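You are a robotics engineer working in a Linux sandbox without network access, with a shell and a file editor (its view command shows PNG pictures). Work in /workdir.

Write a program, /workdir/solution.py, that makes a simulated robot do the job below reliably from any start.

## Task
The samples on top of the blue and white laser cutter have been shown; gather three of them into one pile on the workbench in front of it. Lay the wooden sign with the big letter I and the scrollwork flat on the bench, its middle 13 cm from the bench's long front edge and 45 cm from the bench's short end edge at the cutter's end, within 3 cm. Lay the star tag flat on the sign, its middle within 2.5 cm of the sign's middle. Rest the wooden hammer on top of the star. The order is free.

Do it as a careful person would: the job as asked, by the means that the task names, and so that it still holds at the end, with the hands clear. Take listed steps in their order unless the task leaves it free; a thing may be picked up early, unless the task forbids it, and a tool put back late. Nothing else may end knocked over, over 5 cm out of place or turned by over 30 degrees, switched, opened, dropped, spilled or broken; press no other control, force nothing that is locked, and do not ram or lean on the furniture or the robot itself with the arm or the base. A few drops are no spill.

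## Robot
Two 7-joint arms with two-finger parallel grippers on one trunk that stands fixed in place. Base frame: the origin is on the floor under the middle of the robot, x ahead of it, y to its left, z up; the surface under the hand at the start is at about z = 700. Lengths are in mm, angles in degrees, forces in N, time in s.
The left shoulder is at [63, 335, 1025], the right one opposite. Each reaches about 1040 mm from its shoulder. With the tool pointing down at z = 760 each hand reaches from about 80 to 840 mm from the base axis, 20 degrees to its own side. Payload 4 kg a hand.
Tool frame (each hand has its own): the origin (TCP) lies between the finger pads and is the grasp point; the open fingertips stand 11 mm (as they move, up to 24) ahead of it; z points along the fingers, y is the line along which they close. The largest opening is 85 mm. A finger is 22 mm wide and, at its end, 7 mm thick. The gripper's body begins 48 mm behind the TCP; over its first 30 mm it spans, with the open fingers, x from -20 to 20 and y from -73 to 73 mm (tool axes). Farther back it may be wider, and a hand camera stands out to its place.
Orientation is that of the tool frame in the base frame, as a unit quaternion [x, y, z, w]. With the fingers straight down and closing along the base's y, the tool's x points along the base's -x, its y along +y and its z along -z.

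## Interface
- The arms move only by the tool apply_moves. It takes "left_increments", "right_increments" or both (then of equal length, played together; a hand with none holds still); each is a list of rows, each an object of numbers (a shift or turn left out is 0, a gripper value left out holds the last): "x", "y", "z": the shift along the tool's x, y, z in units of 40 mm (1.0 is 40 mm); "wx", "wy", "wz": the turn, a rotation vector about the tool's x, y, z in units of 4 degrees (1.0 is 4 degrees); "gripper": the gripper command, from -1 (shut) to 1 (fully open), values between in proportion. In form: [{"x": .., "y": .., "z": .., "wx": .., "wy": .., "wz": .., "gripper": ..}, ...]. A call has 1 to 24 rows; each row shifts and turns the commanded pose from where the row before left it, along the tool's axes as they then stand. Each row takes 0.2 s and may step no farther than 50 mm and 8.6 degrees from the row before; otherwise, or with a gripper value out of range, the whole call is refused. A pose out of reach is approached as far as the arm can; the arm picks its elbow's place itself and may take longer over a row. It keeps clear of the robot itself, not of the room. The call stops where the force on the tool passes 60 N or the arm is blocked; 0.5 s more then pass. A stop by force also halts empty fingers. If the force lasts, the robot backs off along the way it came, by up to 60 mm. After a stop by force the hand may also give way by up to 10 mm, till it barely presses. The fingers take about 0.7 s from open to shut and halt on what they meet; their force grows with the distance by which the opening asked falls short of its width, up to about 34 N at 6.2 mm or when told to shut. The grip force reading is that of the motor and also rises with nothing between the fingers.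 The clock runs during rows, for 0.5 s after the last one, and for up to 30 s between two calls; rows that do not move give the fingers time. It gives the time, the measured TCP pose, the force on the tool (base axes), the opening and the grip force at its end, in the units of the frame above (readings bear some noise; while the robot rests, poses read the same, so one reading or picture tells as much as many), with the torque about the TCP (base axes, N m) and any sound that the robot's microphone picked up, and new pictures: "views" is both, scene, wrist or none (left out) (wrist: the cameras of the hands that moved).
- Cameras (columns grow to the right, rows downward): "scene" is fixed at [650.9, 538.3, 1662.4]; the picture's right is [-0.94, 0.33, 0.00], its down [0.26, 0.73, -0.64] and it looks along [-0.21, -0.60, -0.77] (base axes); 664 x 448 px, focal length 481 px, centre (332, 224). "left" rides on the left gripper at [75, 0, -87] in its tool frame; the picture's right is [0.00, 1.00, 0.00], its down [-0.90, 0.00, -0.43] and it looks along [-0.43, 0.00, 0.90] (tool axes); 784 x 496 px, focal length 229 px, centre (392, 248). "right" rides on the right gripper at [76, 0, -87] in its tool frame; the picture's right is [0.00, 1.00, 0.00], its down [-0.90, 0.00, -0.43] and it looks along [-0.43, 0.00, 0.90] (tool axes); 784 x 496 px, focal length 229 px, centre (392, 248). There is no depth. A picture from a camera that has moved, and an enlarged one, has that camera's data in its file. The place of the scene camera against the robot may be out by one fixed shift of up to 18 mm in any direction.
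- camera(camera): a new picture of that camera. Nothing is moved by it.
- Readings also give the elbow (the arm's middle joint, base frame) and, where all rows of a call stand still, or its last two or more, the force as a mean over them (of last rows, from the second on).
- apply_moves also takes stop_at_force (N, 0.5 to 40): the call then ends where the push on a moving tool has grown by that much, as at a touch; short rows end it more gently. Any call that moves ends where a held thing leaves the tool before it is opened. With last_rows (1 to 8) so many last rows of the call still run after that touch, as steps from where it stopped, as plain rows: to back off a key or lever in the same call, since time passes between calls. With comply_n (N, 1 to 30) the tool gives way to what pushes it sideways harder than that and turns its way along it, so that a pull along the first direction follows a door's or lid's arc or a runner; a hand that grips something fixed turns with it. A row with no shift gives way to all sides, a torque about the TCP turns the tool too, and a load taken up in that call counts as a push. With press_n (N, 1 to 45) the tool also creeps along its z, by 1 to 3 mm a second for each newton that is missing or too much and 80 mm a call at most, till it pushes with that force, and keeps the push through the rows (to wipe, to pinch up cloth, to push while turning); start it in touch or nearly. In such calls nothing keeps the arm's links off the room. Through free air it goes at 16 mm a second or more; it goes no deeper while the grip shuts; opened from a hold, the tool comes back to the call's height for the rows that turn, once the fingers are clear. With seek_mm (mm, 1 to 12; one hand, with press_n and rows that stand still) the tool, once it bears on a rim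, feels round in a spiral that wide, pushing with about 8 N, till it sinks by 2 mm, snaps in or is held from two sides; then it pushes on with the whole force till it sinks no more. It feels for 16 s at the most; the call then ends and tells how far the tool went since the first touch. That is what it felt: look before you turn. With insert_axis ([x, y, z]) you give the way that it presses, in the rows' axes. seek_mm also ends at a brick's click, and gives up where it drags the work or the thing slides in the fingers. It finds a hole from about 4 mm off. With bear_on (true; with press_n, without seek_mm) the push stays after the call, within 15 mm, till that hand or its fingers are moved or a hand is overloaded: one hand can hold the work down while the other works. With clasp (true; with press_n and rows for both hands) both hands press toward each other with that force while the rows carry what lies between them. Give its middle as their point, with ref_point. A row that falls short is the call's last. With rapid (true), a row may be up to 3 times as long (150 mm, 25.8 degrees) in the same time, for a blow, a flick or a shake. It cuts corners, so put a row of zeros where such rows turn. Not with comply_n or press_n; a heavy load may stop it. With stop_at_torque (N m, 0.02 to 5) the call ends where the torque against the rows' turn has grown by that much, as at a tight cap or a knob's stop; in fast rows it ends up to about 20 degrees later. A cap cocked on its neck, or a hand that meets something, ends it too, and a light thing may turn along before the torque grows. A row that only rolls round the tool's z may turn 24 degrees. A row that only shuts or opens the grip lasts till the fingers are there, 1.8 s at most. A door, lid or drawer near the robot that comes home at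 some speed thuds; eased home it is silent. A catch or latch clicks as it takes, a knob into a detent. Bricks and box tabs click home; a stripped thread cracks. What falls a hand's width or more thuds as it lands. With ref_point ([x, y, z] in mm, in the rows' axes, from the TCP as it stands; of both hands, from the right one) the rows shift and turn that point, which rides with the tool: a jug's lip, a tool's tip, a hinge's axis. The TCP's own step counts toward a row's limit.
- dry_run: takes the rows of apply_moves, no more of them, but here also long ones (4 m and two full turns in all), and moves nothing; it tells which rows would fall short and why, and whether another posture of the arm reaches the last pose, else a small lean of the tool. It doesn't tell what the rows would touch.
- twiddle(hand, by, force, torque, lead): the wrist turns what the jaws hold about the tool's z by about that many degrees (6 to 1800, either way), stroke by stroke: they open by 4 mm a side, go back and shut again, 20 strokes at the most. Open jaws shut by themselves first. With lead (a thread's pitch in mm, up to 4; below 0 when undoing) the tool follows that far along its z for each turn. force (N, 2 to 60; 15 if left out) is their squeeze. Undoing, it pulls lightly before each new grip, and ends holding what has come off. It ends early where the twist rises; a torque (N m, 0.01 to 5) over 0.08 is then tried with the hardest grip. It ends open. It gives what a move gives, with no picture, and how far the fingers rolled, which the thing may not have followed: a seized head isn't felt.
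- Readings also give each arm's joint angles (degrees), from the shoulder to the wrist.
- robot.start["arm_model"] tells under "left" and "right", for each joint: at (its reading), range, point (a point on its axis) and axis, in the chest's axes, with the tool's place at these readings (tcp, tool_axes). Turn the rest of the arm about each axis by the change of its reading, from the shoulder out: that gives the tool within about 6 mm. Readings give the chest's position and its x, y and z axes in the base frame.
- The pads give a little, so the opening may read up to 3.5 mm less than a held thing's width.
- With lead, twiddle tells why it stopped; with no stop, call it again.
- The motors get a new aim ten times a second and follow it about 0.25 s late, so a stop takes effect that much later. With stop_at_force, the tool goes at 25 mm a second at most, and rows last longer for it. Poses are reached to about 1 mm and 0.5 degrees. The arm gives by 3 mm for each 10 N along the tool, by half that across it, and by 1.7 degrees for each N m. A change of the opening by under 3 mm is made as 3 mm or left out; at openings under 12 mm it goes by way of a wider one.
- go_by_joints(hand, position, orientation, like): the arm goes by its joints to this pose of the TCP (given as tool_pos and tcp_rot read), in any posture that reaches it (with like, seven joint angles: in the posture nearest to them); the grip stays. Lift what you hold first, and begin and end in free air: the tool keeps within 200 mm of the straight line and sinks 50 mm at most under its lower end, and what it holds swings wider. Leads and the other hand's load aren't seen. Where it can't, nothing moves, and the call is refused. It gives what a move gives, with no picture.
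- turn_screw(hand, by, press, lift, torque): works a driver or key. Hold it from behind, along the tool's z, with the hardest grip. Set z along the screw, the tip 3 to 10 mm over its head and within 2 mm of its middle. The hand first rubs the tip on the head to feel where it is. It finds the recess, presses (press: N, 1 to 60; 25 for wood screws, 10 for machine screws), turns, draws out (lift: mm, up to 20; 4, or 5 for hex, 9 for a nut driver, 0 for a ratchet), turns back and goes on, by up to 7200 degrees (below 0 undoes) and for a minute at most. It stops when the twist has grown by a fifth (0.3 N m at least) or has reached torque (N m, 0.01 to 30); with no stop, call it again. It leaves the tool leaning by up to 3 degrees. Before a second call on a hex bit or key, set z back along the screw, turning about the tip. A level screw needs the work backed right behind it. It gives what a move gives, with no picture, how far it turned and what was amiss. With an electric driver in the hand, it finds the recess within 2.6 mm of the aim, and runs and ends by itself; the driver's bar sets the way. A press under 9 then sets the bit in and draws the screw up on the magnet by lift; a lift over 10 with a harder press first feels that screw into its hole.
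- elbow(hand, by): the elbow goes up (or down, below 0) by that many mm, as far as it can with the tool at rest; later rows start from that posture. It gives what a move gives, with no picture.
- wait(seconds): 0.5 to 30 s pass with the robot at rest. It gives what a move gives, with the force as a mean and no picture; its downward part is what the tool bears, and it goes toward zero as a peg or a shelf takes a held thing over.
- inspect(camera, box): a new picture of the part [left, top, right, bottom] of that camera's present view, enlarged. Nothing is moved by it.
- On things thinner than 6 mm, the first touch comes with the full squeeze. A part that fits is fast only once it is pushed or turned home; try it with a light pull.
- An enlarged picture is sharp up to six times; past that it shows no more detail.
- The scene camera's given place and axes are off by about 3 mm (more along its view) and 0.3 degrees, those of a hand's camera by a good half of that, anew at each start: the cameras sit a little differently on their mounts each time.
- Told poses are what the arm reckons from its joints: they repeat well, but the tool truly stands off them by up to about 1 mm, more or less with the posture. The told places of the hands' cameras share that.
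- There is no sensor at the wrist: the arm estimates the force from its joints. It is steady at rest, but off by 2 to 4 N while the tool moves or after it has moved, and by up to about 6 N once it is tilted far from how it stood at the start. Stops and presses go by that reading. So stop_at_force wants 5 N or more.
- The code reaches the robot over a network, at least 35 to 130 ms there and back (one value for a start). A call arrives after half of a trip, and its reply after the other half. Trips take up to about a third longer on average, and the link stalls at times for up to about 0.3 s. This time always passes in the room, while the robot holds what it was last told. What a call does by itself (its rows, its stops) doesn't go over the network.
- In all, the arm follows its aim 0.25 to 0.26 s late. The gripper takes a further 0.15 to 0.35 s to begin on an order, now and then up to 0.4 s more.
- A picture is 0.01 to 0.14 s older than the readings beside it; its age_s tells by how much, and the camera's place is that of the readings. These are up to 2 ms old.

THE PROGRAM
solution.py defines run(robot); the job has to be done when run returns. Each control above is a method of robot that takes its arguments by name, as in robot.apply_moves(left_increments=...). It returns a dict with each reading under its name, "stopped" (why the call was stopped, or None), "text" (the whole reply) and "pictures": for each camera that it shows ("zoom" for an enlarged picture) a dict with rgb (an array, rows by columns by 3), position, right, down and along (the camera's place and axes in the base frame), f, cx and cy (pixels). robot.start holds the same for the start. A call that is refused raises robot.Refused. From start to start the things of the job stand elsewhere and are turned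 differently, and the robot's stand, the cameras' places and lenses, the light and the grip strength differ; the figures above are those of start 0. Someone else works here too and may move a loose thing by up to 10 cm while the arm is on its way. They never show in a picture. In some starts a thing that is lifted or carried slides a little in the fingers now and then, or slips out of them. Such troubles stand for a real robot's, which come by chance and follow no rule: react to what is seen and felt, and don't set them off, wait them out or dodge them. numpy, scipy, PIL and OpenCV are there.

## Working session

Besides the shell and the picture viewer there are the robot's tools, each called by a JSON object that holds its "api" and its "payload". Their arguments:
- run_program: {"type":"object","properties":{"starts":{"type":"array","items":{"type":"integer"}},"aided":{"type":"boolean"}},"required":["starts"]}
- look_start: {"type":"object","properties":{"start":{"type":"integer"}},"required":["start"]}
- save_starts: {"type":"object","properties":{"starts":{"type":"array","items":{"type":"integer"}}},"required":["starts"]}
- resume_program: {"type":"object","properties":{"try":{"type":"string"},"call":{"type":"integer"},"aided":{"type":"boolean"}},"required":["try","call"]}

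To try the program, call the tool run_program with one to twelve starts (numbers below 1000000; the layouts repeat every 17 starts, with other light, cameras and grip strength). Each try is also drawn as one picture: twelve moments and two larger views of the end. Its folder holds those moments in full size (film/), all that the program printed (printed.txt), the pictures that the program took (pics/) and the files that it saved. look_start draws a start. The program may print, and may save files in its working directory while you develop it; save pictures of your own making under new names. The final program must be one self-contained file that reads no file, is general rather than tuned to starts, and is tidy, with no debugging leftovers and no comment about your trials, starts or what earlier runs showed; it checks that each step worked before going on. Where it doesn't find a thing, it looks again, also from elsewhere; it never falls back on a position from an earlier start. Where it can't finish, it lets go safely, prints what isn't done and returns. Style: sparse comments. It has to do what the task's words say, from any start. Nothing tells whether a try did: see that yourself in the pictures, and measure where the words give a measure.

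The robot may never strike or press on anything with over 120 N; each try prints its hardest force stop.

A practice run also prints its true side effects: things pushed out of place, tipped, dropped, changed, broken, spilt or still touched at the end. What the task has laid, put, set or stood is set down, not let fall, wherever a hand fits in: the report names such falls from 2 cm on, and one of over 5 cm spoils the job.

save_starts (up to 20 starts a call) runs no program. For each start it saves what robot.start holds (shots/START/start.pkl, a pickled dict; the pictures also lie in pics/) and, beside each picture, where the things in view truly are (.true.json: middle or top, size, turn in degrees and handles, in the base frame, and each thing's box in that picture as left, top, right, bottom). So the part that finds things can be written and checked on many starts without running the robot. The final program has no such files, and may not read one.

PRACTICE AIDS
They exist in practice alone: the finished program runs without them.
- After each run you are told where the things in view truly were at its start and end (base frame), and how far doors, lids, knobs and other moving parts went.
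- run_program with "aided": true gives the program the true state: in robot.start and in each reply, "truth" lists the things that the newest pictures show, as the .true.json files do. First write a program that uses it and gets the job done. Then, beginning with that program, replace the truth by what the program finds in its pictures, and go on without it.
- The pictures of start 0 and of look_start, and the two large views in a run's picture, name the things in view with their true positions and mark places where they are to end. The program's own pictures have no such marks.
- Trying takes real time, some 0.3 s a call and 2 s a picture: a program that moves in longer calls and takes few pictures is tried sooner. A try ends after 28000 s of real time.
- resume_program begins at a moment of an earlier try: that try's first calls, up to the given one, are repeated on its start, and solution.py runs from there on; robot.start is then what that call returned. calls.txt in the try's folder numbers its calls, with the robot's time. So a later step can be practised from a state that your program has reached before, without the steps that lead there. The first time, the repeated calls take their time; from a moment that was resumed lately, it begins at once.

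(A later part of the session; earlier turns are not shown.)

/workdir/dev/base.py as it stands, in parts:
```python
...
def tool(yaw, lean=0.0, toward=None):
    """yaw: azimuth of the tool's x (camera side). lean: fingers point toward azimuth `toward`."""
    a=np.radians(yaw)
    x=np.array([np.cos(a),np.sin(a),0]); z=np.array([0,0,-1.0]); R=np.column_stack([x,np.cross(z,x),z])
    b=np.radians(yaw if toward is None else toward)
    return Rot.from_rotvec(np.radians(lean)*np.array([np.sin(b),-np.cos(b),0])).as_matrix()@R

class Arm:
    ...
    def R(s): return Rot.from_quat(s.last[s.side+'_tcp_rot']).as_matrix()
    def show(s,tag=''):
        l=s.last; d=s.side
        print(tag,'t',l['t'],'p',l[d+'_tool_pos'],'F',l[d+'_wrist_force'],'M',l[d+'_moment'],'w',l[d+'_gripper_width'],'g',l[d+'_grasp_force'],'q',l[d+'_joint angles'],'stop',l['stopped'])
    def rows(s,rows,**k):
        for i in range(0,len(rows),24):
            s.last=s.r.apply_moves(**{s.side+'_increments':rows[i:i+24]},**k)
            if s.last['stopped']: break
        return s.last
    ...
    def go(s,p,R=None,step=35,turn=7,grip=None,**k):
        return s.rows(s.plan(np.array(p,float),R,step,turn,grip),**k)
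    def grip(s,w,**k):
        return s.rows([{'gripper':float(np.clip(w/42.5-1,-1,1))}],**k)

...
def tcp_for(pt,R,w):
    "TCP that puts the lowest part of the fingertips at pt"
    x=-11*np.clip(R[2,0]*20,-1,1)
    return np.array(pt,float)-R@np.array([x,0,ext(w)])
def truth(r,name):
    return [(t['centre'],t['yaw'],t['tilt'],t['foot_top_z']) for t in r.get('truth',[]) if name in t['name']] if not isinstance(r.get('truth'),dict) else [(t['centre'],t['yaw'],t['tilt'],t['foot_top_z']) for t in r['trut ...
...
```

```bash
cd /workdir; sed 's/ q \[.*\] stop/ stop/' runs/003_start0/printed.txt | cut -c1-150 | head -34; ls runs/003_start0/pics | grep png
```

```text
 t 6.6 p [699.6, 48.0, 1099.8] F [1.2, -0.6, -0.6] M [0.06, 0.1, 0.25] w 85.1 g 0.1 stop None
--- trial sign [769, 49.8, 950] 34
pre t 10.1 p [766.5, 49.8, 984.5] F [-0.8, 1.3, -2.8] M [-0.14, -0.32, 0.21] w 33.6 g 0.0 stop None
touch t 12.2 p [767.2, 49.8, 976.0] F [-0.1, -0.9, -1.3] M [0.04, -0.25, 0.54] w 33.6 g 0.0 stop stopped in row 8 (left hand): the force on the tool c
dz at touch [0.43765077 0.         0.12427517]
wait t 13.2 p [767.2, 49.8, 976.0] F [-0.1, -1.0, -1.6] M [0.04, -0.25, 0.52] w 33.6 g 0.3 stop None
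backed t 14.0 p [766.2, 50.1, 976.7] F [0.4, -1.0, -1.1] M [0.07, -0.09, 0.44] w 33.6 g 0.1 stop None
shut t 16.3 p [766.1, 49.8, 979.3] F [0.2, 0.0, 0.5] M [0.01, -0.1, 0.26] w 0.0 g 23.6 stop None
[([719.0, 48.0, 951.0], -90.0, 0, [950.0, 953.0])]
lifted t 17.2 p [765.6, 50.0, 991.2] F [-0.2, -0.3, -1.5] M [0.1, -0.17, 0.24] w 0.0 g 27.0 stop stopped in row 3 (left hand): the held thing left the
[([719.0, 48.0, 951.0], -90.0, 0, [950.0, 953.0])]
shaken t 19.2 p [765.4, 49.9, 1017.8] F [1.0, -0.2, -3.1] M [-0.03, -0.25, 0.31] w 0.0 g 28.0 stop None
[([719.0, 48.0, 951.0], -90.0, 0, [950.0, 953.0])]
low t 29.1 p [766.8, 49.9, 983.7] F [1.1, -0.9, -2.6] M [0.14, -0.18, 0.49] w 0.0 g 27.2 stop None
[([719.0, 48.0, 951.0], -90.0, 0, [950.0, 953.0])]
down t 31.0 p [767.1, 49.2, 979.4] F [1.0, -0.5, 0.2] M [0.01, 0.13, 0.38] w 0.0 g 23.6 stop stopped in row 6 (left hand): the force on the tool chang
away t 33.7 p [766.1, 50.5, 1027.7] F [-0.2, -0.2, -1.7] M [0.01, -0.02, 0.29] w 34.0 g 0.2 stop None
[([719.0, 47.0, 951.0], -90.0, 0, [950.0, 953.0])]
--- trial sign [766, 49.8, 950] 34
pre t 36.2 p [767.5, 50.6, 980.9] F [-1.1, -1.8, -1.6] M [0.17, -0.14, 0.19] w 34.0 g 0.0 stop None
touch t 37.9 p [768.5, 50.3, 976.2] F [2.5, 1.0, 0.0] M [-0.19, 0.44, 0.15] w 34.0 g 0.1 stop stopped in row 6 (left hand): the force on the tool chan
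dz at touch [0.21038337 0.5        0.3288216 ]
wait t 38.9 p [768.8, 50.5, 976.2] F [2.6, 1.0, -0.4] M [-0.19, 0.43, 0.16] w 34.0 g 0.0 stop None
backed t 39.6 p [767.4, 49.5, 977.0] F [2.1, 0.9, -1.7] M [-0.18, 0.2, 0.13] w 34.0 g 0.1 stop None
shut t 41.9 p [767.5, 48.7, 979.5] F [0.8, -1.1, 0.3] M [-0.05, 0.01, 0.26] w 0.0 g 24.3 stop None
[([719.0, 50.0, 951.0], -89.0, 0, [950.0, 953.0])]
lifted t 42.8 p [768.0, 50.0, 990.6] F [2.8, 0.5, -1.5] M [-0.08, 0.18, 0.31] w 0.0 g 26.8 stop stopped in row 3 (left hand): the held thing left the 
[([719.0, 50.0, 951.0], -89.0, 0, [950.0, 953.0])]
shaken t 45.1 p [768.5, 49.4, 1017.4] F [1.0, -1.0, -0.6] M [0.1, 0.04, 0.48] w 0.0 g 27.5 stop None
[([719.0, 50.0, 951.0], -89.0, 0, [950.0, 953.0])]
low t 55.0 p [767.0, 50.1, 984.6] F [1.0, -2.2, -1.7] M [0.17, -0.08, 0.36] w 0.0 g 27.6 stop None
[([719.0, 50.0, 951.0], -89.0, 0, [950.0, 953.0])]
down t 56.8 p [767.5, 50.2, 979.5] F [2.0, -1.8, -1.0] M [0.17, 0.32, 0.32] w 0.0 g 23.4 stop stopped in row 6 (left hand): the force on the tool chan
away t 59.4 p [768.3, 49.9, 1026.5] F [0.3, -2.4, -3.1] M [0.41, -0.13, 0.39] w 34.0 g 0.0 stop None
000_left.png
000_right.png
000_scene.png
012_left.png
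013_left.png
013_scene.png
015_left.png
018_left.png
021_left.png
031_left.png
032_left.png
032_scene.png
034_left.png
037_left.png
040_left.png
055_right.png
056_right.png
056_scene.png
058_right.png
061_right.png
064_right.png
```

```bash
cd /workdir; cat > dev/sheet.py <<'E'
import sys, cv2, numpy as np
# sheet.py out cols scale [x0,y0,x1,y1|-] files...
out,cols,sc,crop=sys.argv[1],int(sys.argv[2]),float(sys.argv[3]),sys.argv[4]
ims=[]
for f in sys.argv[5:]:
    im=cv2.imread(f)
    if crop!='-':
        x0,y0,x1,y1=map(int,crop.split(',')); im=im[y0:y1,x0:x1]
    im=cv2.resize(im,None,fx=sc,fy=sc,interpolation=cv2.INTER_AREA if sc<1 else cv2.INTER_CUBIC)
    cv2.putText(im,'/'.join(f.split('/')[-3::2])[:-4],(3,14),0,0.45,(0,255,0),1)
    ims.append(im)
H=max(i.shape[0] for i in ims); W=max(i.shape[1] for i in ims)
ims=[cv2.copyMakeBorder(i,0,H-i.shape[0],0,W-i.shape[1],0) for i in ims]
while len(ims)%cols: ims.append(np.zeros_like(ims[0]))
cv2.imwrite(out,np.vstack([np.hstack(ims[i:i+cols]) for i in range(0,len(ims),cols)]))
E
P=runs/003_start0/pics; python3 dev/sheet.py view/a.png 3 1.2 200,130,590,400 $P/012_left.png $P/031_left.png $P/055_right.png
```

```text
(no output)
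```

View /workdir/view/a.png

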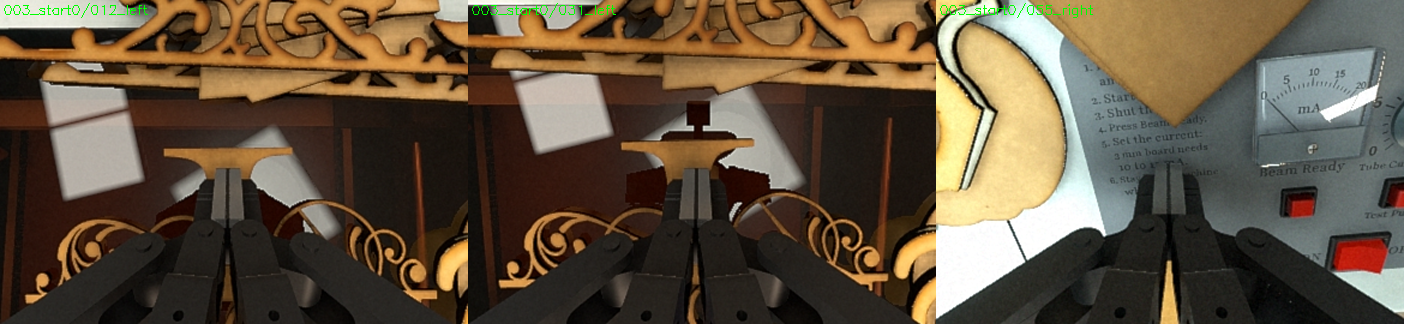

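```bash
cd /workdir; cat >> dev/base.py <<'E'

def trial2(A,name,pt,R,w0,w1,ask,back=0.0,lift=25,press=None):
    print('--- trial',name,np.round(pt,1),'lean',round(np.degrees(np.arccos(-R[2,2]))),'w0',w0,'ask',ask,'back',back,'press',press)
    def sh(t):
        l=A.last; d=A.side
        print('  ',t,np.round(A.p-q,1),'F',l[d+'_wrist_force'],'w',l[d+'_gripper_width'],'g',l[d+'_grasp_force'],(l['stopped'] or '')[15:60],truth(l,name))
    p=tcp_for(pt,R,w0); q=tcp_for(pt,R,w1)
    A.go(p+[0,0,30],R,grip=w0/42.5-1); A.go(p+[0,0,6],R); A.go(p+[0,0,6],R)
    A.go(p-[0,0,4],R,step=2,stop_at_force=5); sh('touch %.1f'%(A.p-p)[2])
    if back: A.rows([dict(zip('xyz',map(float,A.R.T@[0,0,back/40])))]); sh('backed')
    if press: A.rows([{}]*2,press_n=press); sh('pressed')
    A.grip(ask); A.rows([{}]*2,views='wrist'); sh('shut')
    A.go(q+[0,0,lift],R,step=6,views='wrist'); sh('lifted')
    if not A.last['stopped']:
        A.go(q+[-40,0,lift],R); A.go(q+[0,0,lift+10],R); 
        A.last=A.r.wait(seconds=8)
        A.go(q+[0,0,6],R,step=10,views='wrist'); sh('low')
        A.go(q-[0,0,3],R,step=2,stop_at_force=5); sh('down')
    A.grip(w0); A.go(q+[0,0,50],R,step=15,views='wrist'); sh('away')
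    return truth(A.last,name)[0]
def uv(a):
    a=np.radians(a); return np.array([np.cos(a),np.sin(a),0]),np.array([-np.sin(a),np.cos(a),0])
E
cat dev/base.py > solution.py; cat >> solution.py <<'E'

def run(robot):
    L=Arm(robot,'left'); Rr=Arm(robot,'right')
    L.go([480,150,1180],tool(-90))
    L.go([650,99,1100],tool(0,30)); L.show()
    t=truth(robot.start,'sign')[0]
    for lean,ask,back,s in ((30,19,0,50),(30,17,-1,50),(15,18,0,46),(4,18,0,41)):
        u,v=uv(t[1]+90)
        c=np.array([*t[0][:2],950.])
        t=trial2(L,'sign',c+u*s+v*0.8,tool(t[1]+90,lean),30,21,ask,back)
    L.go([600,200,1150],tool(0,20))
    Rr.last=L.last
    Rr.go([480,-200,1180],tool(90)); Rr.show()
    Rr.go([600,-174,1060],tool(-6.3,0)); Rr.show()
    t=truth(robot.start,'star')[0]
    for lean,ask,back in ((35,77,0),(20,77,0)):
        u,v=uv(t[1]+90)
        c=np.array([*t[0][:2],950.])-6*u+3*v
        u,v=uv(t[1]+90-6.3)
        t=trial2(Rr,'star',c-u*14.5,tool(t[1]+90-6.3,lean),85,80,ask,back)
E
```

```text
(no output)
```

{"api": "run_program", "payload": {"starts": [3], "aided": true}}

```text
start 3: the program ran to its end; ended at 167 s after 90 calls; force stops 0; side effects: none; picture: runs/004_start3/film.png
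truly, at the start (base frame, mm): monogram sign middle [669.0, 99.0, 951.0], turned -90.0 degrees; bench front top [310.0, -570.0, 700.0], turned -90.0 degrees; star tag middle [601.0, -174.0, 951.0], turned -90.0 degrees; wooden hammer middle [626.0, 317.0, 959.0], turned 105.0 degrees; laser power switch middle [590.0, -273.0, 952.0], turned to 11.0 degrees (shut -11.0, open 11.0); beam ready key middle [627.0, -239.0, 954.0], slid to -0.0 (shut 0.0, open 3.0); test pulse key middle [627.0, -287.0, 954.0], slid to -0.0 (shut 0.0, open 3.0); pumpkin tag middle [690.0, -75.0, 951.0], turned -90.0 degrees; spider cutout middle [698.0, -59.0, 957.0], turned -36.0 degrees; spider cutout middle [697.0, -63.0, 954.0], turned -38.0 degrees; tube current knob middle [665.0, -289.0, 959.0], turned to 81.0 degrees (shut 0.0, open 270.0); laser lid middle [672.0, 153.0, 945.0], turned to -0.0 degrees (shut 0.0, open 100.0)
truly, at the end (base frame, mm): monogram sign middle [662.0, 101.0, 956.0], turned -83.0 degrees; bench front top [310.0, -570.0, 700.0], turned -90.0 degrees; star tag middle [604.0, -170.0, 951.0], turned -92.0 degrees; wooden hammer middle [626.0, 317.0, 959.0], turned 105.0 degrees; beam ready key middle [627.0, -239.0, 954.0], slid to -0.0 (shut 0.0, open 3.0); laser power switch middle [590.0, -273.0, 952.0], turned to 11.0 degrees (shut -11.0, open 11.0); test pulse key middle [627.0, -287.0, 954.0], slid to -0.0 (shut 0.0, open 3.0); pumpkin tag middle [690.0, -77.0, 951.0], turned -89.0 degrees; tube current knob middle [665.0, -289.0, 959.0], turned to 81.0 degrees (shut 0.0, open 270.0); spider cutout middle [699.0, -64.0, 955.0], turned -35.0 degrees; spider cutout middle [698.0, -51.0, 958.0], turned -33.0 degrees; heart tag middle [737.0, -192.0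, 960.0], turned -90.0 degrees; heart tag middle [739.0, -186.0, 957.0], turned -87.0 degrees; heart tag middle [739.0, -186.0, 954.0], turned -87.0 degrees; heart tag middle [740.0, -186.0, 951.0], turned -86.0 degrees; laser lid middle [672.0, 153.0, 945.0], turned to -0.0 degrees (shut 0.0, open 100.0)
truly, parts that move: laser power switch turns from -11 (shut) to 11 (open) degrees: 11 at the start, 11 to 11 on the way, 11 at the end; beam ready key slides from 0 (shut) to 3 (open) mm: -0 at the start, -0 to -0 on the way, -0 at the end; test pulse key slides from 0 (shut) to 3 (open) mm: -0 at the start, -0 to -0 on the way, -0 at the end; tube current knob turns from 0 (shut) to 270 (open) degrees: 81 at the start, 81 to 81 on the way, 81 at the end; laser lid turns from 0 (shut) to 100 (open) degrees: -0 at the start, -0 to -0 on the way, -0 at the end; ammeter needle turns from 0 (shut) to 84 (open) degrees: 0 at the start, 0 to 0 on the way, 0 at the end
54.0], -82.0, 2, [949.0, 959.0])]
   lifted [ 0.1  0.4 23.2] F [1.6, -0.1, 0.7] w 18.0 g 0.1  [([662.0, 99.0, 956.0], -82.0, 2, [950.0, 962.0])]
   low [-0.3 -0.6  6.3] F [2.1, -1.4, 0.9] w 18.0 g 0.1  [([662.0, 99.0, 956.0], -82.0, 2, [949.0, 962.0])]
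   down [-0.2 -0.6  3.8] F [1.8, -1.4, 2.6] w 18.0 g 0.0 5 (left hand): the force on the tool changed  [([662.0, 99.0, 954.0], -82.0, 2, [949.0, 959.0])]
   away [-1.1  0.7 48.5] F [1.8, -0.1, 0.6] w 30.0 g 0.1  [([662.0, 101.0, 956.0], -83.0, 2, [950.0, 961.0])]
 t 112.3 p [480.7, -200.1, 1179.5] F [-1.9, -0.5, -2.3] M [0.07, -0.33, 0.1] w 85.2 g 0.0 q [25.2, 18.5, 13.4, 59.8, -4.3, 102.4, 76.7] stop None
 t 115.8 p [599.7, -173.3, 1061.0] F [-0.9, -1.1, -0.7] M [0.25, -0.05, 0.06] w 85.2 g 0.2 q [30.5, 37.6, 33.1, 53.9, -19.6, 93.0, -10.8] stop None
--- trial star [ 580.6 -169.4  950. ] lean 35 w0 85 ask 77 back 0 press None
   touch -0.3 [ 1.5 -0.  -1.9] F [0.3, -0.2, -0.8] w 85.2 g 0.1 6 (right hand): the force on the tool changed [([601.0, -174.0, 951.0], -90.0, 0, [950.0, 953.0])]
   shut [ 1.3 -0.   0.1] F [-1.4, -1.1, 2.9] w 79.6 g 15.6  [([603.0, -173.0, 951.0], -91.0, 0, [950.0, 953.0])]
   lifted [ 0.5 -0.3 23.2] F [0.6, -0.7, -4.0] w 79.6 g 15.0  [([602.0, -173.0, 974.0], -90.0, 1, [970.0, 977.0])]
   low [-0.2 -0.1  5.7] F [-0.4, 0.4, -2.4] w 79.6 g 14.9  [([601.0, -173.0, 956.0], -90.0, 2, [952.0, 960.0])]
   down [0.4 0.1 0.3] F [0.7, 0.0, -1.1] w 79.6 g 15.1 5 (right hand): the force on the tool changed [([602.0, -173.0, 952.0], -91.0, 0, [950.0, 953.0])]
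   away [-0.3  0.6 50.2] F [-0.1, -0.3, -2.2] w 85.2 g 0.0  [([602.0, -173.0, 951.0], -91.0, 0, [950.0, 953.0])]
--- trial star [ 581.7 -168.1  950. ] lean 20 w0 85 ask 77 back 0 press None
   touch 0.1 [ 0.8 -0.2 -1.7] F [-0.5, 0.6, 0.3] w 85.2 g 0.2 6 (right hand): the force on the tool changed [([602.0, -173.0, 951.0], -91.0, 0, [950.0, 953.0])]
   shut [1.8 1.  3.2] F [0.8, 0.6, -2.6] w 77.2 g 0.4  [([604.0, -170.0, 951.0], -92.0, 0, [950.0, 953.0])]
   lifted [-0.5  0.2 25.6] F [1.7, -1.1, -2.3] w 77.2 g 0.0  [([604.0, -170.0, 951.0], -92.0, 0, [950.0, 953.0])]
   low [-0.2 -0.   5.9] F [0.1, -0.9, -2.1] w 77.2 g 0.0  [([604.0, -170.0, 951.0], -92.0, 0, [950.0, 953.0])]
   down [ 0.6 -0.   3.2] F [-1.0, -0.5, -0.1] w 77.2 g 0.7 5 (right hand): the force on the tool changed [([604.0, -170.0, 951.0], -92.0, 0, [950.0, 953.0])]
   away [-0.6 -0.5 50.9] F [-0.3, -0.6, -2.7] w 85.2 g 0.1  [([604.0, -170.0, 951.0], -92.0, 0, [950.0, 953.0])]
```

```bash
cd /workdir; cat $(ls -d runs/* | tail -1)/printed.txt | cut -c1-200;  ls $(ls -d runs/* | tail -1)/pics | grep png | tr '\n' ' '
```

```text
 t 6.5 p [649.7, 99.0, 1099.7] F [1.3, -0.7, -0.2] M [-0.04, 0.25, 0.23] w 85.2 g 0.0 q [44.7, 26.6, 28.6, 71.8, -2.3, 56.5, -20.9] stop None
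--- trial sign [719.   99.8 950. ] lean 30 w0 30 ask 19 back 0 press None
   touch -0.4 [ 0.  -0.7 -0.9] F [1.9, -0.9, 1.5] w 30.0 g 0.2 5 (left hand): the force on the tool changed  [([669.0, 99.0, 951.0], -90.0, 0, [950.0, 953.0])]
   shut [ 0.  -0.6 -0.6] F [2.5, -1.4, 0.3] w 26.8 g 27.4  [([669.0, 96.0, 951.0], -88.0, 0, [950.0, 953.0])]
   lifted [ 0.4  0.7 24.5] F [1.4, -1.4, -1.6] w 26.4 g 27.2  [([669.0, 96.0, 970.0], -87.0, 8, [957.0, 982.0])]
   low [0.4 0.4 5.9] F [1.1, -1.4, 1.2] w 26.4 g 26.5  [([668.0, 96.0, 958.0], -86.0, 1, [956.0, 961.0])]
   down [0.  0.5 3.9] F [1.2, 0.0, 1.8] w 18.8 g 0.1 4 (left hand): the force on the tool changed  [([666.0, 98.0, 954.0], -87.0, 2, [948.0, 959.0])]
   away [ 0.3  0.9 49.5] F [0.5, -0.1, -0.8] w 29.6 g 0.0  [([665.0, 103.0, 956.0], -87.0, 2, [950.0, 961.0])]
--- trial sign [714.9 106.4 950. ] lean 30 w0 30 ask 17 back -1 press None
   touch -0.6 [ 0.2  0.  -1.1] F [2.8, -1.4, 5.2] w 29.6 g 0.1  [([665.0, 103.0, 956.0], -87.0, 2, [950.0, 961.0])]
   backed [ 0.2  0.  -1.1] F [0.1, -0.7, 7.1] w 29.6 g 0.0  [([665.0, 103.0, 956.0], -87.0, 2, [950.0, 961.0])]
   shut [ 0.3 -0.2 -0.9] F [1.8, -1.2, 6.4] w 27.6 g 25.0  [([665.0, 102.0, 956.0], -87.0, 2, [950.0, 961.0])]
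   lifted [-0.5  0.7 21. ] F [0.7, -0.9, -1.2] w 27.2 g 22.9  [([664.0, 100.0, 978.0], -84.0, 4, [968.0, 987.0])]
   low [ 1.1 -0.2  5.4] F [0.9, -1.8, 0.3] w 27.2 g 23.2  [([665.0, 100.0, 962.0], -84.0, 4, [952.0, 971.0])]
   down [-0.1  0.3 -0.5] F [1.8, -2.4, 2.8] w 27.2 g 22.3  [([664.0, 100.0, 958.0], -84.0, 4, [946.0, 969.0])]
   away [ 0.  -0.2 48.8] F [1.5, -0.4, -1.3] w 29.6 g 0.1  [([663.0, 100.0, 956.0], -84.0, 2, [950.0, 961.0])]
--- trial sign [708.7 105.6 950. ] lean 15 w0 30 ask 18 back 0 press None
   touch -0.3 [-0.2 -0.4 -0.9] F [2.1, -1.3, 1.0] w 29.6 g 0.0 5 (left hand): the force on the tool changed  [([663.0, 99.0, 956.0], -85.0, 2, [950.0, 961.0])]
   shut [-0.1 -0.4 -0.7] F [2.7, -1.3, 0.8] w 28.4 g 25.3  [([663.0, 98.0, 956.0], -83.0, 2, [950.0, 961.0])]
   lifted [ 0.1  0.3 25.4] F [2.2, -0.7, -0.5] w 28.4 g 25.6  [([663.0, 98.0, 981.0], -82.0, 2, [975.0, 987.0])]
   low [0.6 0.2 6.5] F [1.5, -0.3, 0.0] w 28.4 g 26.0  [([663.0, 98.0, 962.0], -82.0, 2, [957.0, 968.0])]
   down [ 0.5 -0.5 -0.6] F [1.1, 0.2, 3.3] w 28.4 g 25.7  [([663.0, 97.0, 956.0], -82.0, 2, [950.0, 961.0])]
   away [-0.8  0.5 47.8] F [1.6, -2.1, -1.0] w 30.0 g 0.1  [([663.0, 97.0, 956.0], -82.0, 2, [950.0, 962.0])]
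--- trial sign [703.5 103.5 950. ] lean 4 w0 30 ask 18 back 0 press None
   touch 3.9 [-0.1  0.6  3.3] F [1.4, -1.5, 2.7] w 30.0 g 0.1 6 (left hand): the force on the tool changed  [([663.0, 97.0, 955.0], -82.0, 3, [948.0, 962.0])]
   shut [-0.2  0.1  3.7] F [2.2, -2.7, 3.4] w 18.0 g 0.1  [([663.0, 99.0, 954.0], -82.0, 2, [949.0, 959.0])]
   lifted [ 0.1  0.4 23.2] F [1.6, -0.1, 0.7] w 18.0 g 0.1  [([662.0, 99.0, 956.0], -82.0, 2, [950.0, 962.0])]
   low [-0.3 -0.6  6.3] F [2.1, -1.4, 0.9] w 18.0 g 0.1  [([662.0, 99.0, 956.0], -82.0, 2, [949.0, 962.0])]
   down [-0.2 -0.6  3.8] F [1.8, -1.4, 2.6] w 18.0 g 0.0 5 (left hand): the force on the tool changed  [([662.0, 99.0, 954.0], -82.0, 2, [949.0, 959.0])]
   away [-1.1  0.7 48.5] F [1.8, -0.1, 0.6] w 30.0 g 0.1  [([662.0, 101.0, 956.0], -83.0, 2, [950.0, 961.0])]
 t 112.3 p [480.7, -200.1, 1179.5] F [-1.9, -0.5, -2.3] M [0.07, -0.33, 0.1] w 85.2 g 0.0 q [25.2, 18.5, 13.4, 59.8, -4.3, 102.4, 76.7] stop None
 t 115.8 p [599.7, -173.3, 1061.0] F [-0.9, -1.1, -0.7] M [0.25, -0.05, 0.06] w 85.2 g 0.2 q [30.5, 37.6, 33.1, 53.9, -19.6, 93.0, -10.8] stop None
--- trial star [ 580.6 -169.4  950. ] lean 35 w0 85 ask 77 back 0 press None
   touch -0.3 [ 1.5 -0.  -1.9] F [0.3, -0.2, -0.8] w 85.2 g 0.1 6 (right hand): the force on the tool changed [([601.0, -174.0, 951.0], -90.0, 0, [950.0, 953.0])]
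   shut [ 1.3 -0.   0.1] F [-1.4, -1.1, 2.9] w 79.6 g 15.6  [([603.0, -173.0, 951.0], -91.0, 0, [950.0, 953.0])]
   lifted [ 0.5 -0.3 23.2] F [0.6, -0.7, -4.0] w 79.6 g 15.0  [([602.0, -173.0, 974.0], -90.0, 1, [970.0, 977.0])]
   low [-0.2 -0.1  5.7] F [-0.4, 0.4, -2.4] w 79.6 g 14.9  [([601.0, -173.0, 956.0], -90.0, 2, [952.0, 960.0])]
   down [0.4 0.1 0.3] F [0.7, 0.0, -1.1] w 79.6 g 15.1 5 (right hand): the force on the tool changed [([602.0, -173.0, 952.0], -91.0, 0, [950.0, 953.0])]
   away [-0.3  0.6 50.2] F [-0.1, -0.3, -2.2] w 85.2 g 0.0  [([602.0, -173.0, 951.0], -91.0, 0, [950.0, 953.0])]
--- trial star [ 581.7 -168.1  950. ] lean 20 w0 85 ask 77 back 0 press None
   touch 0.1 [ 0.8 -0.2 -1.7] F [-0.5, 0.6, 0.3] w 85.2 g 0.2 6 (right hand): the force on the tool changed [([602.0, -173.0, 951.0], -91.0, 0, [950.0, 953.0])]
   shut [1.8 1.  3.2] F [0.8, 0.6, -2.6] w 77.2 g 0.4  [([604.0, -170.0, 951.0], -92.0, 0, [950.0, 953.0])]
   lifted [-0.5  0.2 25.6] F [1.7, -1.1, -2.3] w 77.2 g 0.0  [([604.0, -170.0, 951.0], -92.0, 0, [950.0, 953.0])]
   low [-0.2 -0.   5.9] F [0.1, -0.9, -2.1] w 77.2 g 0.0  [([604.0, -170.0, 951.0], -92.0, 0, [950.0, 953.0])]
   down [ 0.6 -0.   3.2] F [-1.0, -0.5, -0.1] w 77.2 g 0.7 5 (right hand): the force on the tool changed [([604.0, -170.0, 951.0], -92.0, 0, [950.0, 953.0])]
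   away [-0.6 -0.5 50.9] F [-0.3, -0.6, -2.7] w 85.2 g 0.1  [([604.0, -170.0, 951.0], -92.0, 0, [950.0, 953.0])]
000_left.png 000_right.png 000_scene.png 010_left.png 011_left.png 017_left.png 020_left.png 029_left.png 030_left.png 035_left.png 038_left.png 046_left.png 047_left.png 052_left.png 055_left.png 063_left.png 064_left.png 069_left.png 072_left.png 084_right.png 085_right.png 090_right.png 093_right.png 100_right.png 101_right.png 107_right.png 110_right.png 
```

```bash
cd /workdir; P=runs/004_start3/pics; python3 dev/sheet.py view/a.png 4 1.0 170,100,620,400 $P/010_left.png $P/011_left.png $P/020_left.png $P/029_left.png $P/046_left.png $P/063_left.png $P/084_right.png $P/100_right.png
```

```text
(no output)
```

View /workdir/view/a.png

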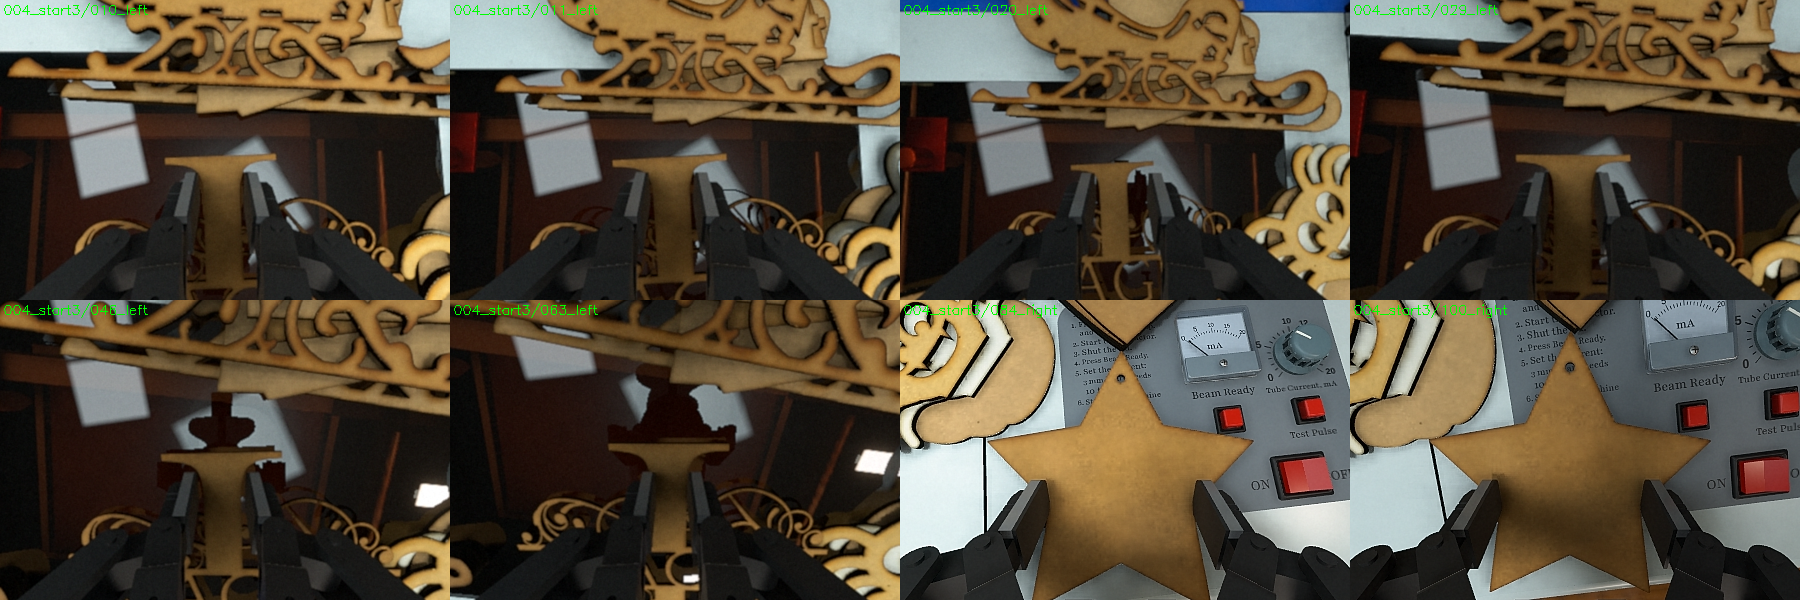

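```bash
cd /workdir; cat >> dev/base.py <<'E'

def pinch(A,pt,R,w0,w1,ask,pre):
    p=tcp_for(pt,R,w0); q=tcp_for(pt,R,w1)
    A.go(p+[0,0,25],R,grip=w0/42.5-1); A.go(p+[0,0,5],R)
    A.go(p-[0,0,pre],R,step=3); d=A.side
    s='dz %.1f Fz %.1f'%((A.p-p)[2],A.last[d+'_wrist_force'][2])
    A.grip(ask)
    s+=' | shut dz %.1f Fz %.1f w %.1f g %.1f'%((A.p-q)[2],A.last[d+'_wrist_force'][2],A.last[d+'_gripper_width'],A.last[d+'_grasp_force'])
    return q,s
def trial3(A,name,pt,R,w0,w1,ask,pre,t0,lift=40):
    d=A.side
    q,s=pinch(A,pt,R,w0,w1,ask,pre)
    if A.last[d+'_grasp_force']>4:
        A.go(q+[0,0,lift],R,step=8)
        A.go(q+[0,-40,lift],R); A.go(q+[0,0,lift+30],R); A.go(q+[0,0,lift],R); A.last=A.r.wait(seconds=4)
        A.rows([{}],views='wrist'); t=truth(A.last,name)
        s+=' | up w %.1f g %.1f'%(A.last[d+'_gripper_width'],A.last[d+'_grasp_force'])
        if t: s+=' shift %s yaw %d tilt %d'%(np.round(np.array(t[0][0])-t0[0]-(A.p-q)).astype(int),t[0][1]-t0[1],t[0][2])
        A.go(q+[0,0,1],R,step=10)
    A.grip(w0); A.go(q+[0,0,70],R,step=20,views='wrist')
    t=truth(A.last,name)[0]
    s+=' | left %s %d'%(np.round(np.array(t[0])-t0[0]).astype(int),t[1]-t0[1])
    return t,s
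E
cat dev/base.py > solution.py; cat >> solution.py <<'E'

def run(robot):
    L=Arm(robot,'left'); Rr=Arm(robot,'right')
    L.go([480,150,1180],tool(-90))
    L.go([650,99,1100],tool(0,30))
    t=truth(robot.start,'sign')[0]
    u,v=uv(t[1]+90); c=np.array([*t[0][:2],950.])
    q,s=pinch(L,c+u*50+v*0.8,tool(0,20),36,27,23,3); print(s)
    L.go(q+[0,0,30],step=8); L.go([370,200,1000],step=25); L.go([310,150,900],tool(-90,20),step=25); L.go([310,150,735],step=25)
    L.go([310,150,715],step=2,stop_at_force=5); L.show(); L.grip(36); L.go([310,150,830],views='wrist'); print(truth(L.last,'sign'))
    L.go([310,420,900]); Rr.last=L.last
    Rr.go([480,-200,1180],tool(90))
    Rr.go([600,-174,1060],tool(-6.3,0))
    t=truth(robot.start,'star')[0]
    u,v=uv(t[1]+90); c=np.array([*t[0][:2],950.])-5*u+3*v
    u,v=uv(t[1]+90-6.3)
    q,s=pinch(Rr,c-u*14.5,tool(-6.3,35),85,80,77,2); print(s)
    Rr.go(q+[0,0,30],step=8); Rr.go([400,-200,1000],step=25); Rr.go([310,-150,900],tool(90,35),step=25); Rr.go([310,-150,730],step=25)
    Rr.go([310,-150,705],step=2,stop_at_force=5); Rr.show(); Rr.grip(85); Rr.go([310,-150,830],views='wrist'); print(truth(Rr.last,'star'))
    L.last=Rr.last
    L.go([310,200,830],views='wrist')
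    t=truth(L.last,'sign')[0]
    for lean,s,ask,pre in [(30,s,20,3) for s in (44,47,50,53,56,60,64)]+[(15,s,20,3) for s in (46,50,54)]+[(0,s,20,3) for s in (55,58)]:
        u,v=uv(t[1]+90); c=np.array([*t[0][:2],700.])
        t,txt=trial3(L,'sign',c+u*s+v*0.8,tool(t[1]+90,lean),42,27,ask,pre,t)
        print('lean',lean,'s',s,'ask',ask,'pre',pre,txt)
E
```

```text
(no output)
```

{"api": "run_program", "payload": {"starts": [3], "aided": true}}

```text
start 3: the program ran to its end; ended at 231 s after 149 calls; force stops 0; side effects: monogram sign was let fall 5 cm into its place; star tag was let fall 2 cm into its place; picture: runs/005_start3/film.png
truly, at the start (base frame, mm): monogram sign middle [669.0, 99.0, 951.0], turned -90.0 degrees; bench front top [310.0, -570.0, 700.0], turned -90.0 degrees; star tag middle [601.0, -174.0, 951.0], turned -90.0 degrees; wooden hammer middle [626.0, 317.0, 959.0], turned 105.0 degrees; laser power switch middle [590.0, -273.0, 952.0], turned to 11.0 degrees (shut -11.0, open 11.0); beam ready key middle [627.0, -239.0, 954.0], slid to -0.0 (shut 0.0, open 3.0); test pulse key middle [627.0, -287.0, 954.0], slid to -0.0 (shut 0.0, open 3.0); pumpkin tag middle [690.0, -75.0, 951.0], turned -90.0 degrees; spider cutout middle [698.0, -59.0, 957.0], turned -36.0 degrees; spider cutout middle [697.0, -63.0, 954.0], turned -38.0 degrees; tube current knob middle [665.0, -289.0, 959.0], turned to 81.0 degrees (shut 0.0, open 270.0); laser lid middle [672.0, 153.0, 945.0], turned to -0.0 degrees (shut 0.0, open 100.0)
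truly, at the end (base frame, mm): monogram sign middle [313.0, 164.0, 701.0], turned -160.0 degrees; bench front top [310.0, -570.0, 700.0], turned -90.0 degrees; star tag middle [597.0, -172.0, 951.0], turned -91.0 degrees; wooden hammer middle [626.0, 317.0, 959.0], turned 105.0 degrees; board scrap middle [483.0, 184.0, 701.0], turned -90.0 degrees; spare lead middle [486.0, 200.0, 703.0]; board scrap middle [485.0, -132.0, 701.0], turned -90.0 degrees; console lead middle [467.0, -335.0, 703.0]; laser power switch middle [590.0, -273.0, 952.0], turned to 11.0 degrees (shut -11.0, open 11.0); beam ready key middle [627.0, -239.0, 954.0], slid to -0.0 (shut 0.0, open 3.0); test pulse key middle [627.0, -287.0, 954.0], slid to -0.0 (shut 0.0, open 3.0); laser lid middle [672.0, 153.0, 945.0], turned to -0.0 degrees (shut 0.0, open 100.0); pumpkin tag middle [690.0, -75.0, 951.0], turned -90.0 degrees; tube current knob middle [665.0, -289.0, 959.0], turned to 81.0 degrees (shut 0.0, open 270.0); spider cutout middle [697.0, -63.0, 954.0], turned -38.0 degrees; spider cutout middle [699.0, -60.0, 957.0], turned -37.0 degrees
truly, parts that move: laser power switch turns from -11 (shut) to 11 (open) degrees: 11 at the start, 11 to 11 on the way, 11 at the end; beam ready key slides from 0 (shut) to 3 (open) mm: -0 at the start, -0 to -0 on the way, -0 at the end; test pulse key slides from 0 (shut) to 3 (open) mm: -0 at the start, -0 to -0 on the way, -0 at the end; tube current knob turns from 0 (shut) to 270 (open) degrees: 81 at the start, 81 to 81 on the way, 81 at the end; laser lid turns from 0 (shut) to 100 (open) degrees: -0 at the start, -0 to -0 on the way, -0 at the end
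dz -0.4 Fz 3.3 | shut dz -0.4 Fz 4.9 w 26.4 g 17.0
 t 23.0 p [310.5, 149.5, 726.1] F [1.5, -1.5, 0.6] M [0.18, 0.28, -0.09] w 26.0 g 15.7 q [175.0, -46.7, 157.8, 142.4, 19.6, -11.1, 60.3] stop stopped in row 7 (left hand): the force on the tool changed by as much as was asked; the commanded pose now lies on the row's line, as far along as the tool got
[([307.0, 203.0, 701.0], -176.0, 0, [700.0, 703.0])]
dz -0.2 Fz 1.3 | shut dz -0.0 Fz 6.2 w 79.6 g 17.1
 t 52.9 p [309.2, -149.7, 718.5] F [-0.8, -1.1, 5.6] M [0.03, -0.51, -0.36] w 76.0 g 6.0 q [143.5, -68.6, 135.3, 144.2, -24.1, -17.1, 125.9] stop stopped in row 10 (right hand): the force on the tool changed by as much as was asked; the commanded pose now lies on the row's line, as far along as the tool got
[([597.0, -172.0, 951.0], -91.0, 0, [950.0, 953.0])]
lean 30 s 44 ask 20 pre 3 dz -0.5 Fz 5.7 | shut dz -0.5 Fz 8.2 w 28.8 g 27.2 | up w 28.4 g 26.6 shift [-2  2 -2] yaw 3 tilt 4 | left [-1  2  0] 3
lean 30 s 47 ask 20 pre 3 dz 7.6 Fz 0.4 | shut dz 6.3 Fz 0.4 w 20.0 g 0.1 | left [0 0 0] 0
lean 30 s 50 ask 20 pre 3 dz 5.8 Fz 0.3 | shut dz 4.5 Fz 0.4 w 20.0 g 0.0 | left [0 0 0] 0
lean 30 s 53 ask 20 pre 3 dz 5.5 Fz 0.4 | shut dz 4.1 Fz 0.5 w 20.0 g 0.1 | left [0 0 0] 0
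lean 30 s 56 ask 20 pre 3 dz 8.2 Fz -1.2 | shut dz 6.8 Fz -1.1 w 20.0 g 0.0 | left [0 0 0] 0
lean 30 s 60 ask 20 pre 3 dz 4.1 Fz 0.4 | shut dz 2.8 Fz 0.4 w 20.0 g 0.1 | left [0 0 0] 0
lean 30 s 64 ask 20 pre 3 dz -0.6 Fz 6.1 | shut dz -0.2 Fz 11.5 w 24.8 g 17.6 | up w 20.4 g 0.0 shift [  1  -7 -70] yaw 0 tilt 0 | left [ 3 -7  0] 0
lean 15 s 46 ask 20 pre 3 dz -0.7 Fz 7.6 | shut dz -0.7 Fz 12.0 w 27.6 g 27.9 | up w 27.6 g 27.1 shift [-1  1  1] yaw 2 tilt 0 | left [-2  1  0] 3
lean 15 s 50 ask 20 pre 3 dz -0.7 Fz 6.1 | shut dz -0.7 Fz 11.3 w 26.4 g 19.0 | up w 26.0 g 18.4 shift [-1  1  0] yaw 2 tilt 1 | left [-2  1  0] 3
lean 15 s 54 ask 20 pre 3 dz -0.8 Fz 5.1 | shut dz -0.5 Fz 8.0 w 24.8 g 18.1 | up w 19.6 g 0.2 shift [ -1  -3 -40] yaw 1 tilt 0 | left [-1 -4  0] 1
lean 0 s 55 ask 20 pre 3 dz -0.6 Fz 9.7 | shut dz -0.4 Fz 11.8 w 28.0 g 27.5 | up w 20.0 g 0.1 shift [ 10 -30 -62] yaw 4 tilt 0 | left [ 10 -30   0] 4
lean 0 s 58 ask 20 pre 3 dz -0.7 Fz 6.0 | shut dz -0.6 Fz 10.5 w 28.0 g 27.2 | up w 28.0 g 27.0 shift [-1 -2  1] yaw 1 tilt 0 | left [-1 -2  0] 2
```

```bash
cd /workdir; sed -n 1,30p runs/005_start3/calls.txt | cut -c1-150; ls runs/005_start3/film
```

```text
1 3.2 s apply_moves
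2 6.5 s apply_moves
3 7.9 s apply_moves
4 8.6 s apply_moves
5 9.8 s apply_moves
6 10.9 s apply_moves
7 12.3 s apply_moves
8 15.8 s apply_moves
9 19.0 s apply_moves
10 20.9 s apply_moves
11 23.0 s apply_moves
12 24.1 s apply_moves
13 25.3 s apply_moves
14 27.4 s apply_moves
15 30.6 s apply_moves
16 34.0 s apply_moves
17 35.7 s apply_moves
18 36.5 s apply_moves
19 37.6 s apply_moves
20 38.8 s apply_moves
21 40.6 s apply_moves
22 43.0 s apply_moves
23 47.9 s apply_moves
24 50.4 s apply_moves
25 52.9 s apply_moves
26 54.3 s apply_moves
27 55.6 s apply_moves
28 57.6 s apply_moves
29 61.5 s apply_moves
30 62.3 s apply_moves
00_0s.png
01_19s.png
02_36s.png
03_50s.png
04_67s.png
05_86s.png
06_103s.png
07_130s.png
08_154s.png
09_172s.png
10_206s.png
11_231s.png
```

View /workdir/runs/005_start3/film.png

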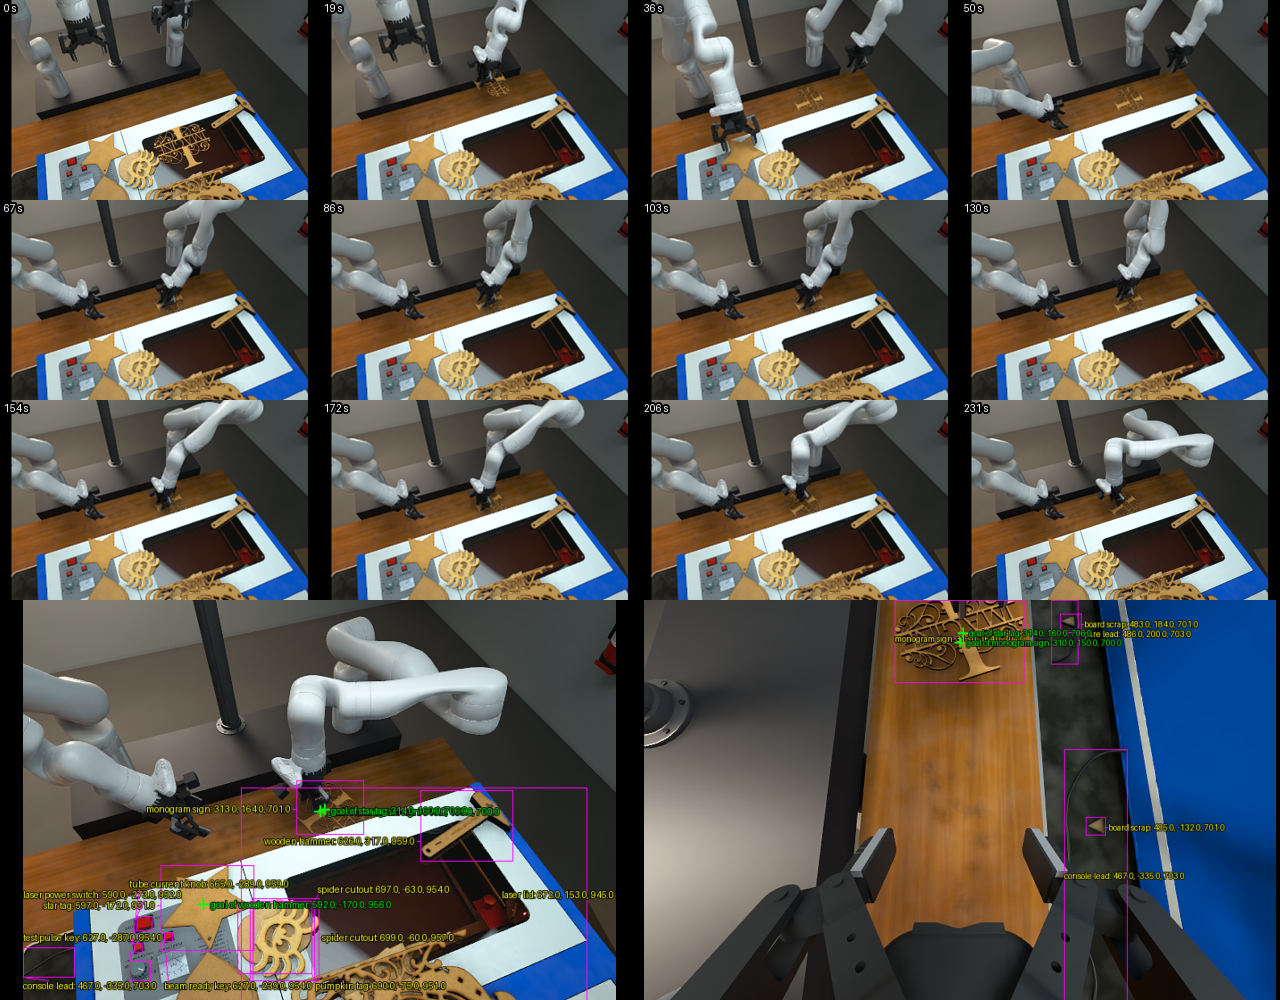

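```bash
cd /workdir; cat >> dev/base.py <<'E'

def trial4(A,name,pt,R,w0,w1,ask,pre,t0,home,lift=45,n=3,shift=(0,0,0)):
    d=A.side
    q,s=pinch(A,pt,R,w0,w1,ask,pre)
    wg=lambda: '%.1f/%.0f'%(A.last[d+'_gripper_width'],A.last[d+'_grasp_force'])
    if A.last[d+'_grasp_force']>4:
        T0=A.last['t']; s+=' |'
        path=[(q+[0,0,1]+shift,8),(q+[0,0,lift]+shift,8)]+[(home+[0,0,lift],25),(home+[-40,0,lift],25),(home+[0,0,lift+20],25)]*n
        for p,st in path:
            A.go(p,R,step=st); s+=' '+wg()
            if A.last['stopped'] or A.last[d+'_grasp_force']<4:
                s+=' LOST t%.1f h%.0f (%s)'%(A.last['t']-T0,A.p[2]-q[2],(A.last['stopped'] or '')[28:60]); break
        else:
            A.rows([{}],views='wrist'); t=truth(A.last,name)
            if t: s+=' shift %s yaw %d tilt %d'%(np.round(np.array(t[0][0])-t0[0]-(A.p-q)).astype(int),t[0][1]-t0[1],t[0][2])
            A.go([home[0],home[1],q[2]+1],R,step=10)
    A.grip(w0); A.go(A.p*[1,1,0]+[-30,0,q[2]+70],R,step=20,views='wrist')
    t=truth(A.last,name)[0]
    return t,s
E
cat dev/base.py > solution.py; cat >> solution.py <<'E'

def run(robot):
    L=Arm(robot,'left'); Rr=Arm(robot,'right')
    L.go([480,150,1180],tool(-90))
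    L.go([650,99,1100],tool(0,30))
    t=truth(robot.start,'sign')[0]; home=None
    for k in range(5):
        u,v=uv(t[1]+90); c=np.array([*t[0][:2],950.]); R=tool(t[1]+90,25)
        if home is None: home=tcp_for(c+u*47,R,27)+[-15,15,0]
        t,txt=trial4(L,'sign',c+u*47+v*0.8,R,40,27,23,3,t,home,shift=(-6,6,0)); print('sign',txt)
    t=truth(robot.start,'hammer')[0]; home=None
    L.go([600,300,1100],tool(t[1]-180,0))
    for k in range(2):
        u,v=uv(t[1]); c=np.array([*t[0][:2],953.]); R=tool(t[1]-180,0)
        if home is None: home=tcp_for(c+u*25,R,21)+[0,-10,0]
        t,txt=trial4(L,'hammer',c+u*25,R,50,21,0,0,t,home); print('hammer',txt)
    L.go([500,300,1150]); Rr.last=L.last
    Rr.go([480,-200,1180],tool(90))
    Rr.go([600,-174,1060],tool(-6.3,30))
    t=truth(robot.start,'star')[0]; home=None
    for k in range(6):
        u,v=uv(t[1]+90); c=np.array([*t[0][:2],950.])-5*u+2.7*v
        u,v=uv(t[1]+90-6.3); R=tool(t[1]+90-6.3,30)
        if home is None: home=tcp_for(c-u*20,R,81)+[-10,5,0]
        t,txt=trial4(Rr,'star',c-u*20,R,85,81,77,2,t,home,shift=(-6,0,0)); print('star',txt)
E
```

```text
(no output)
```

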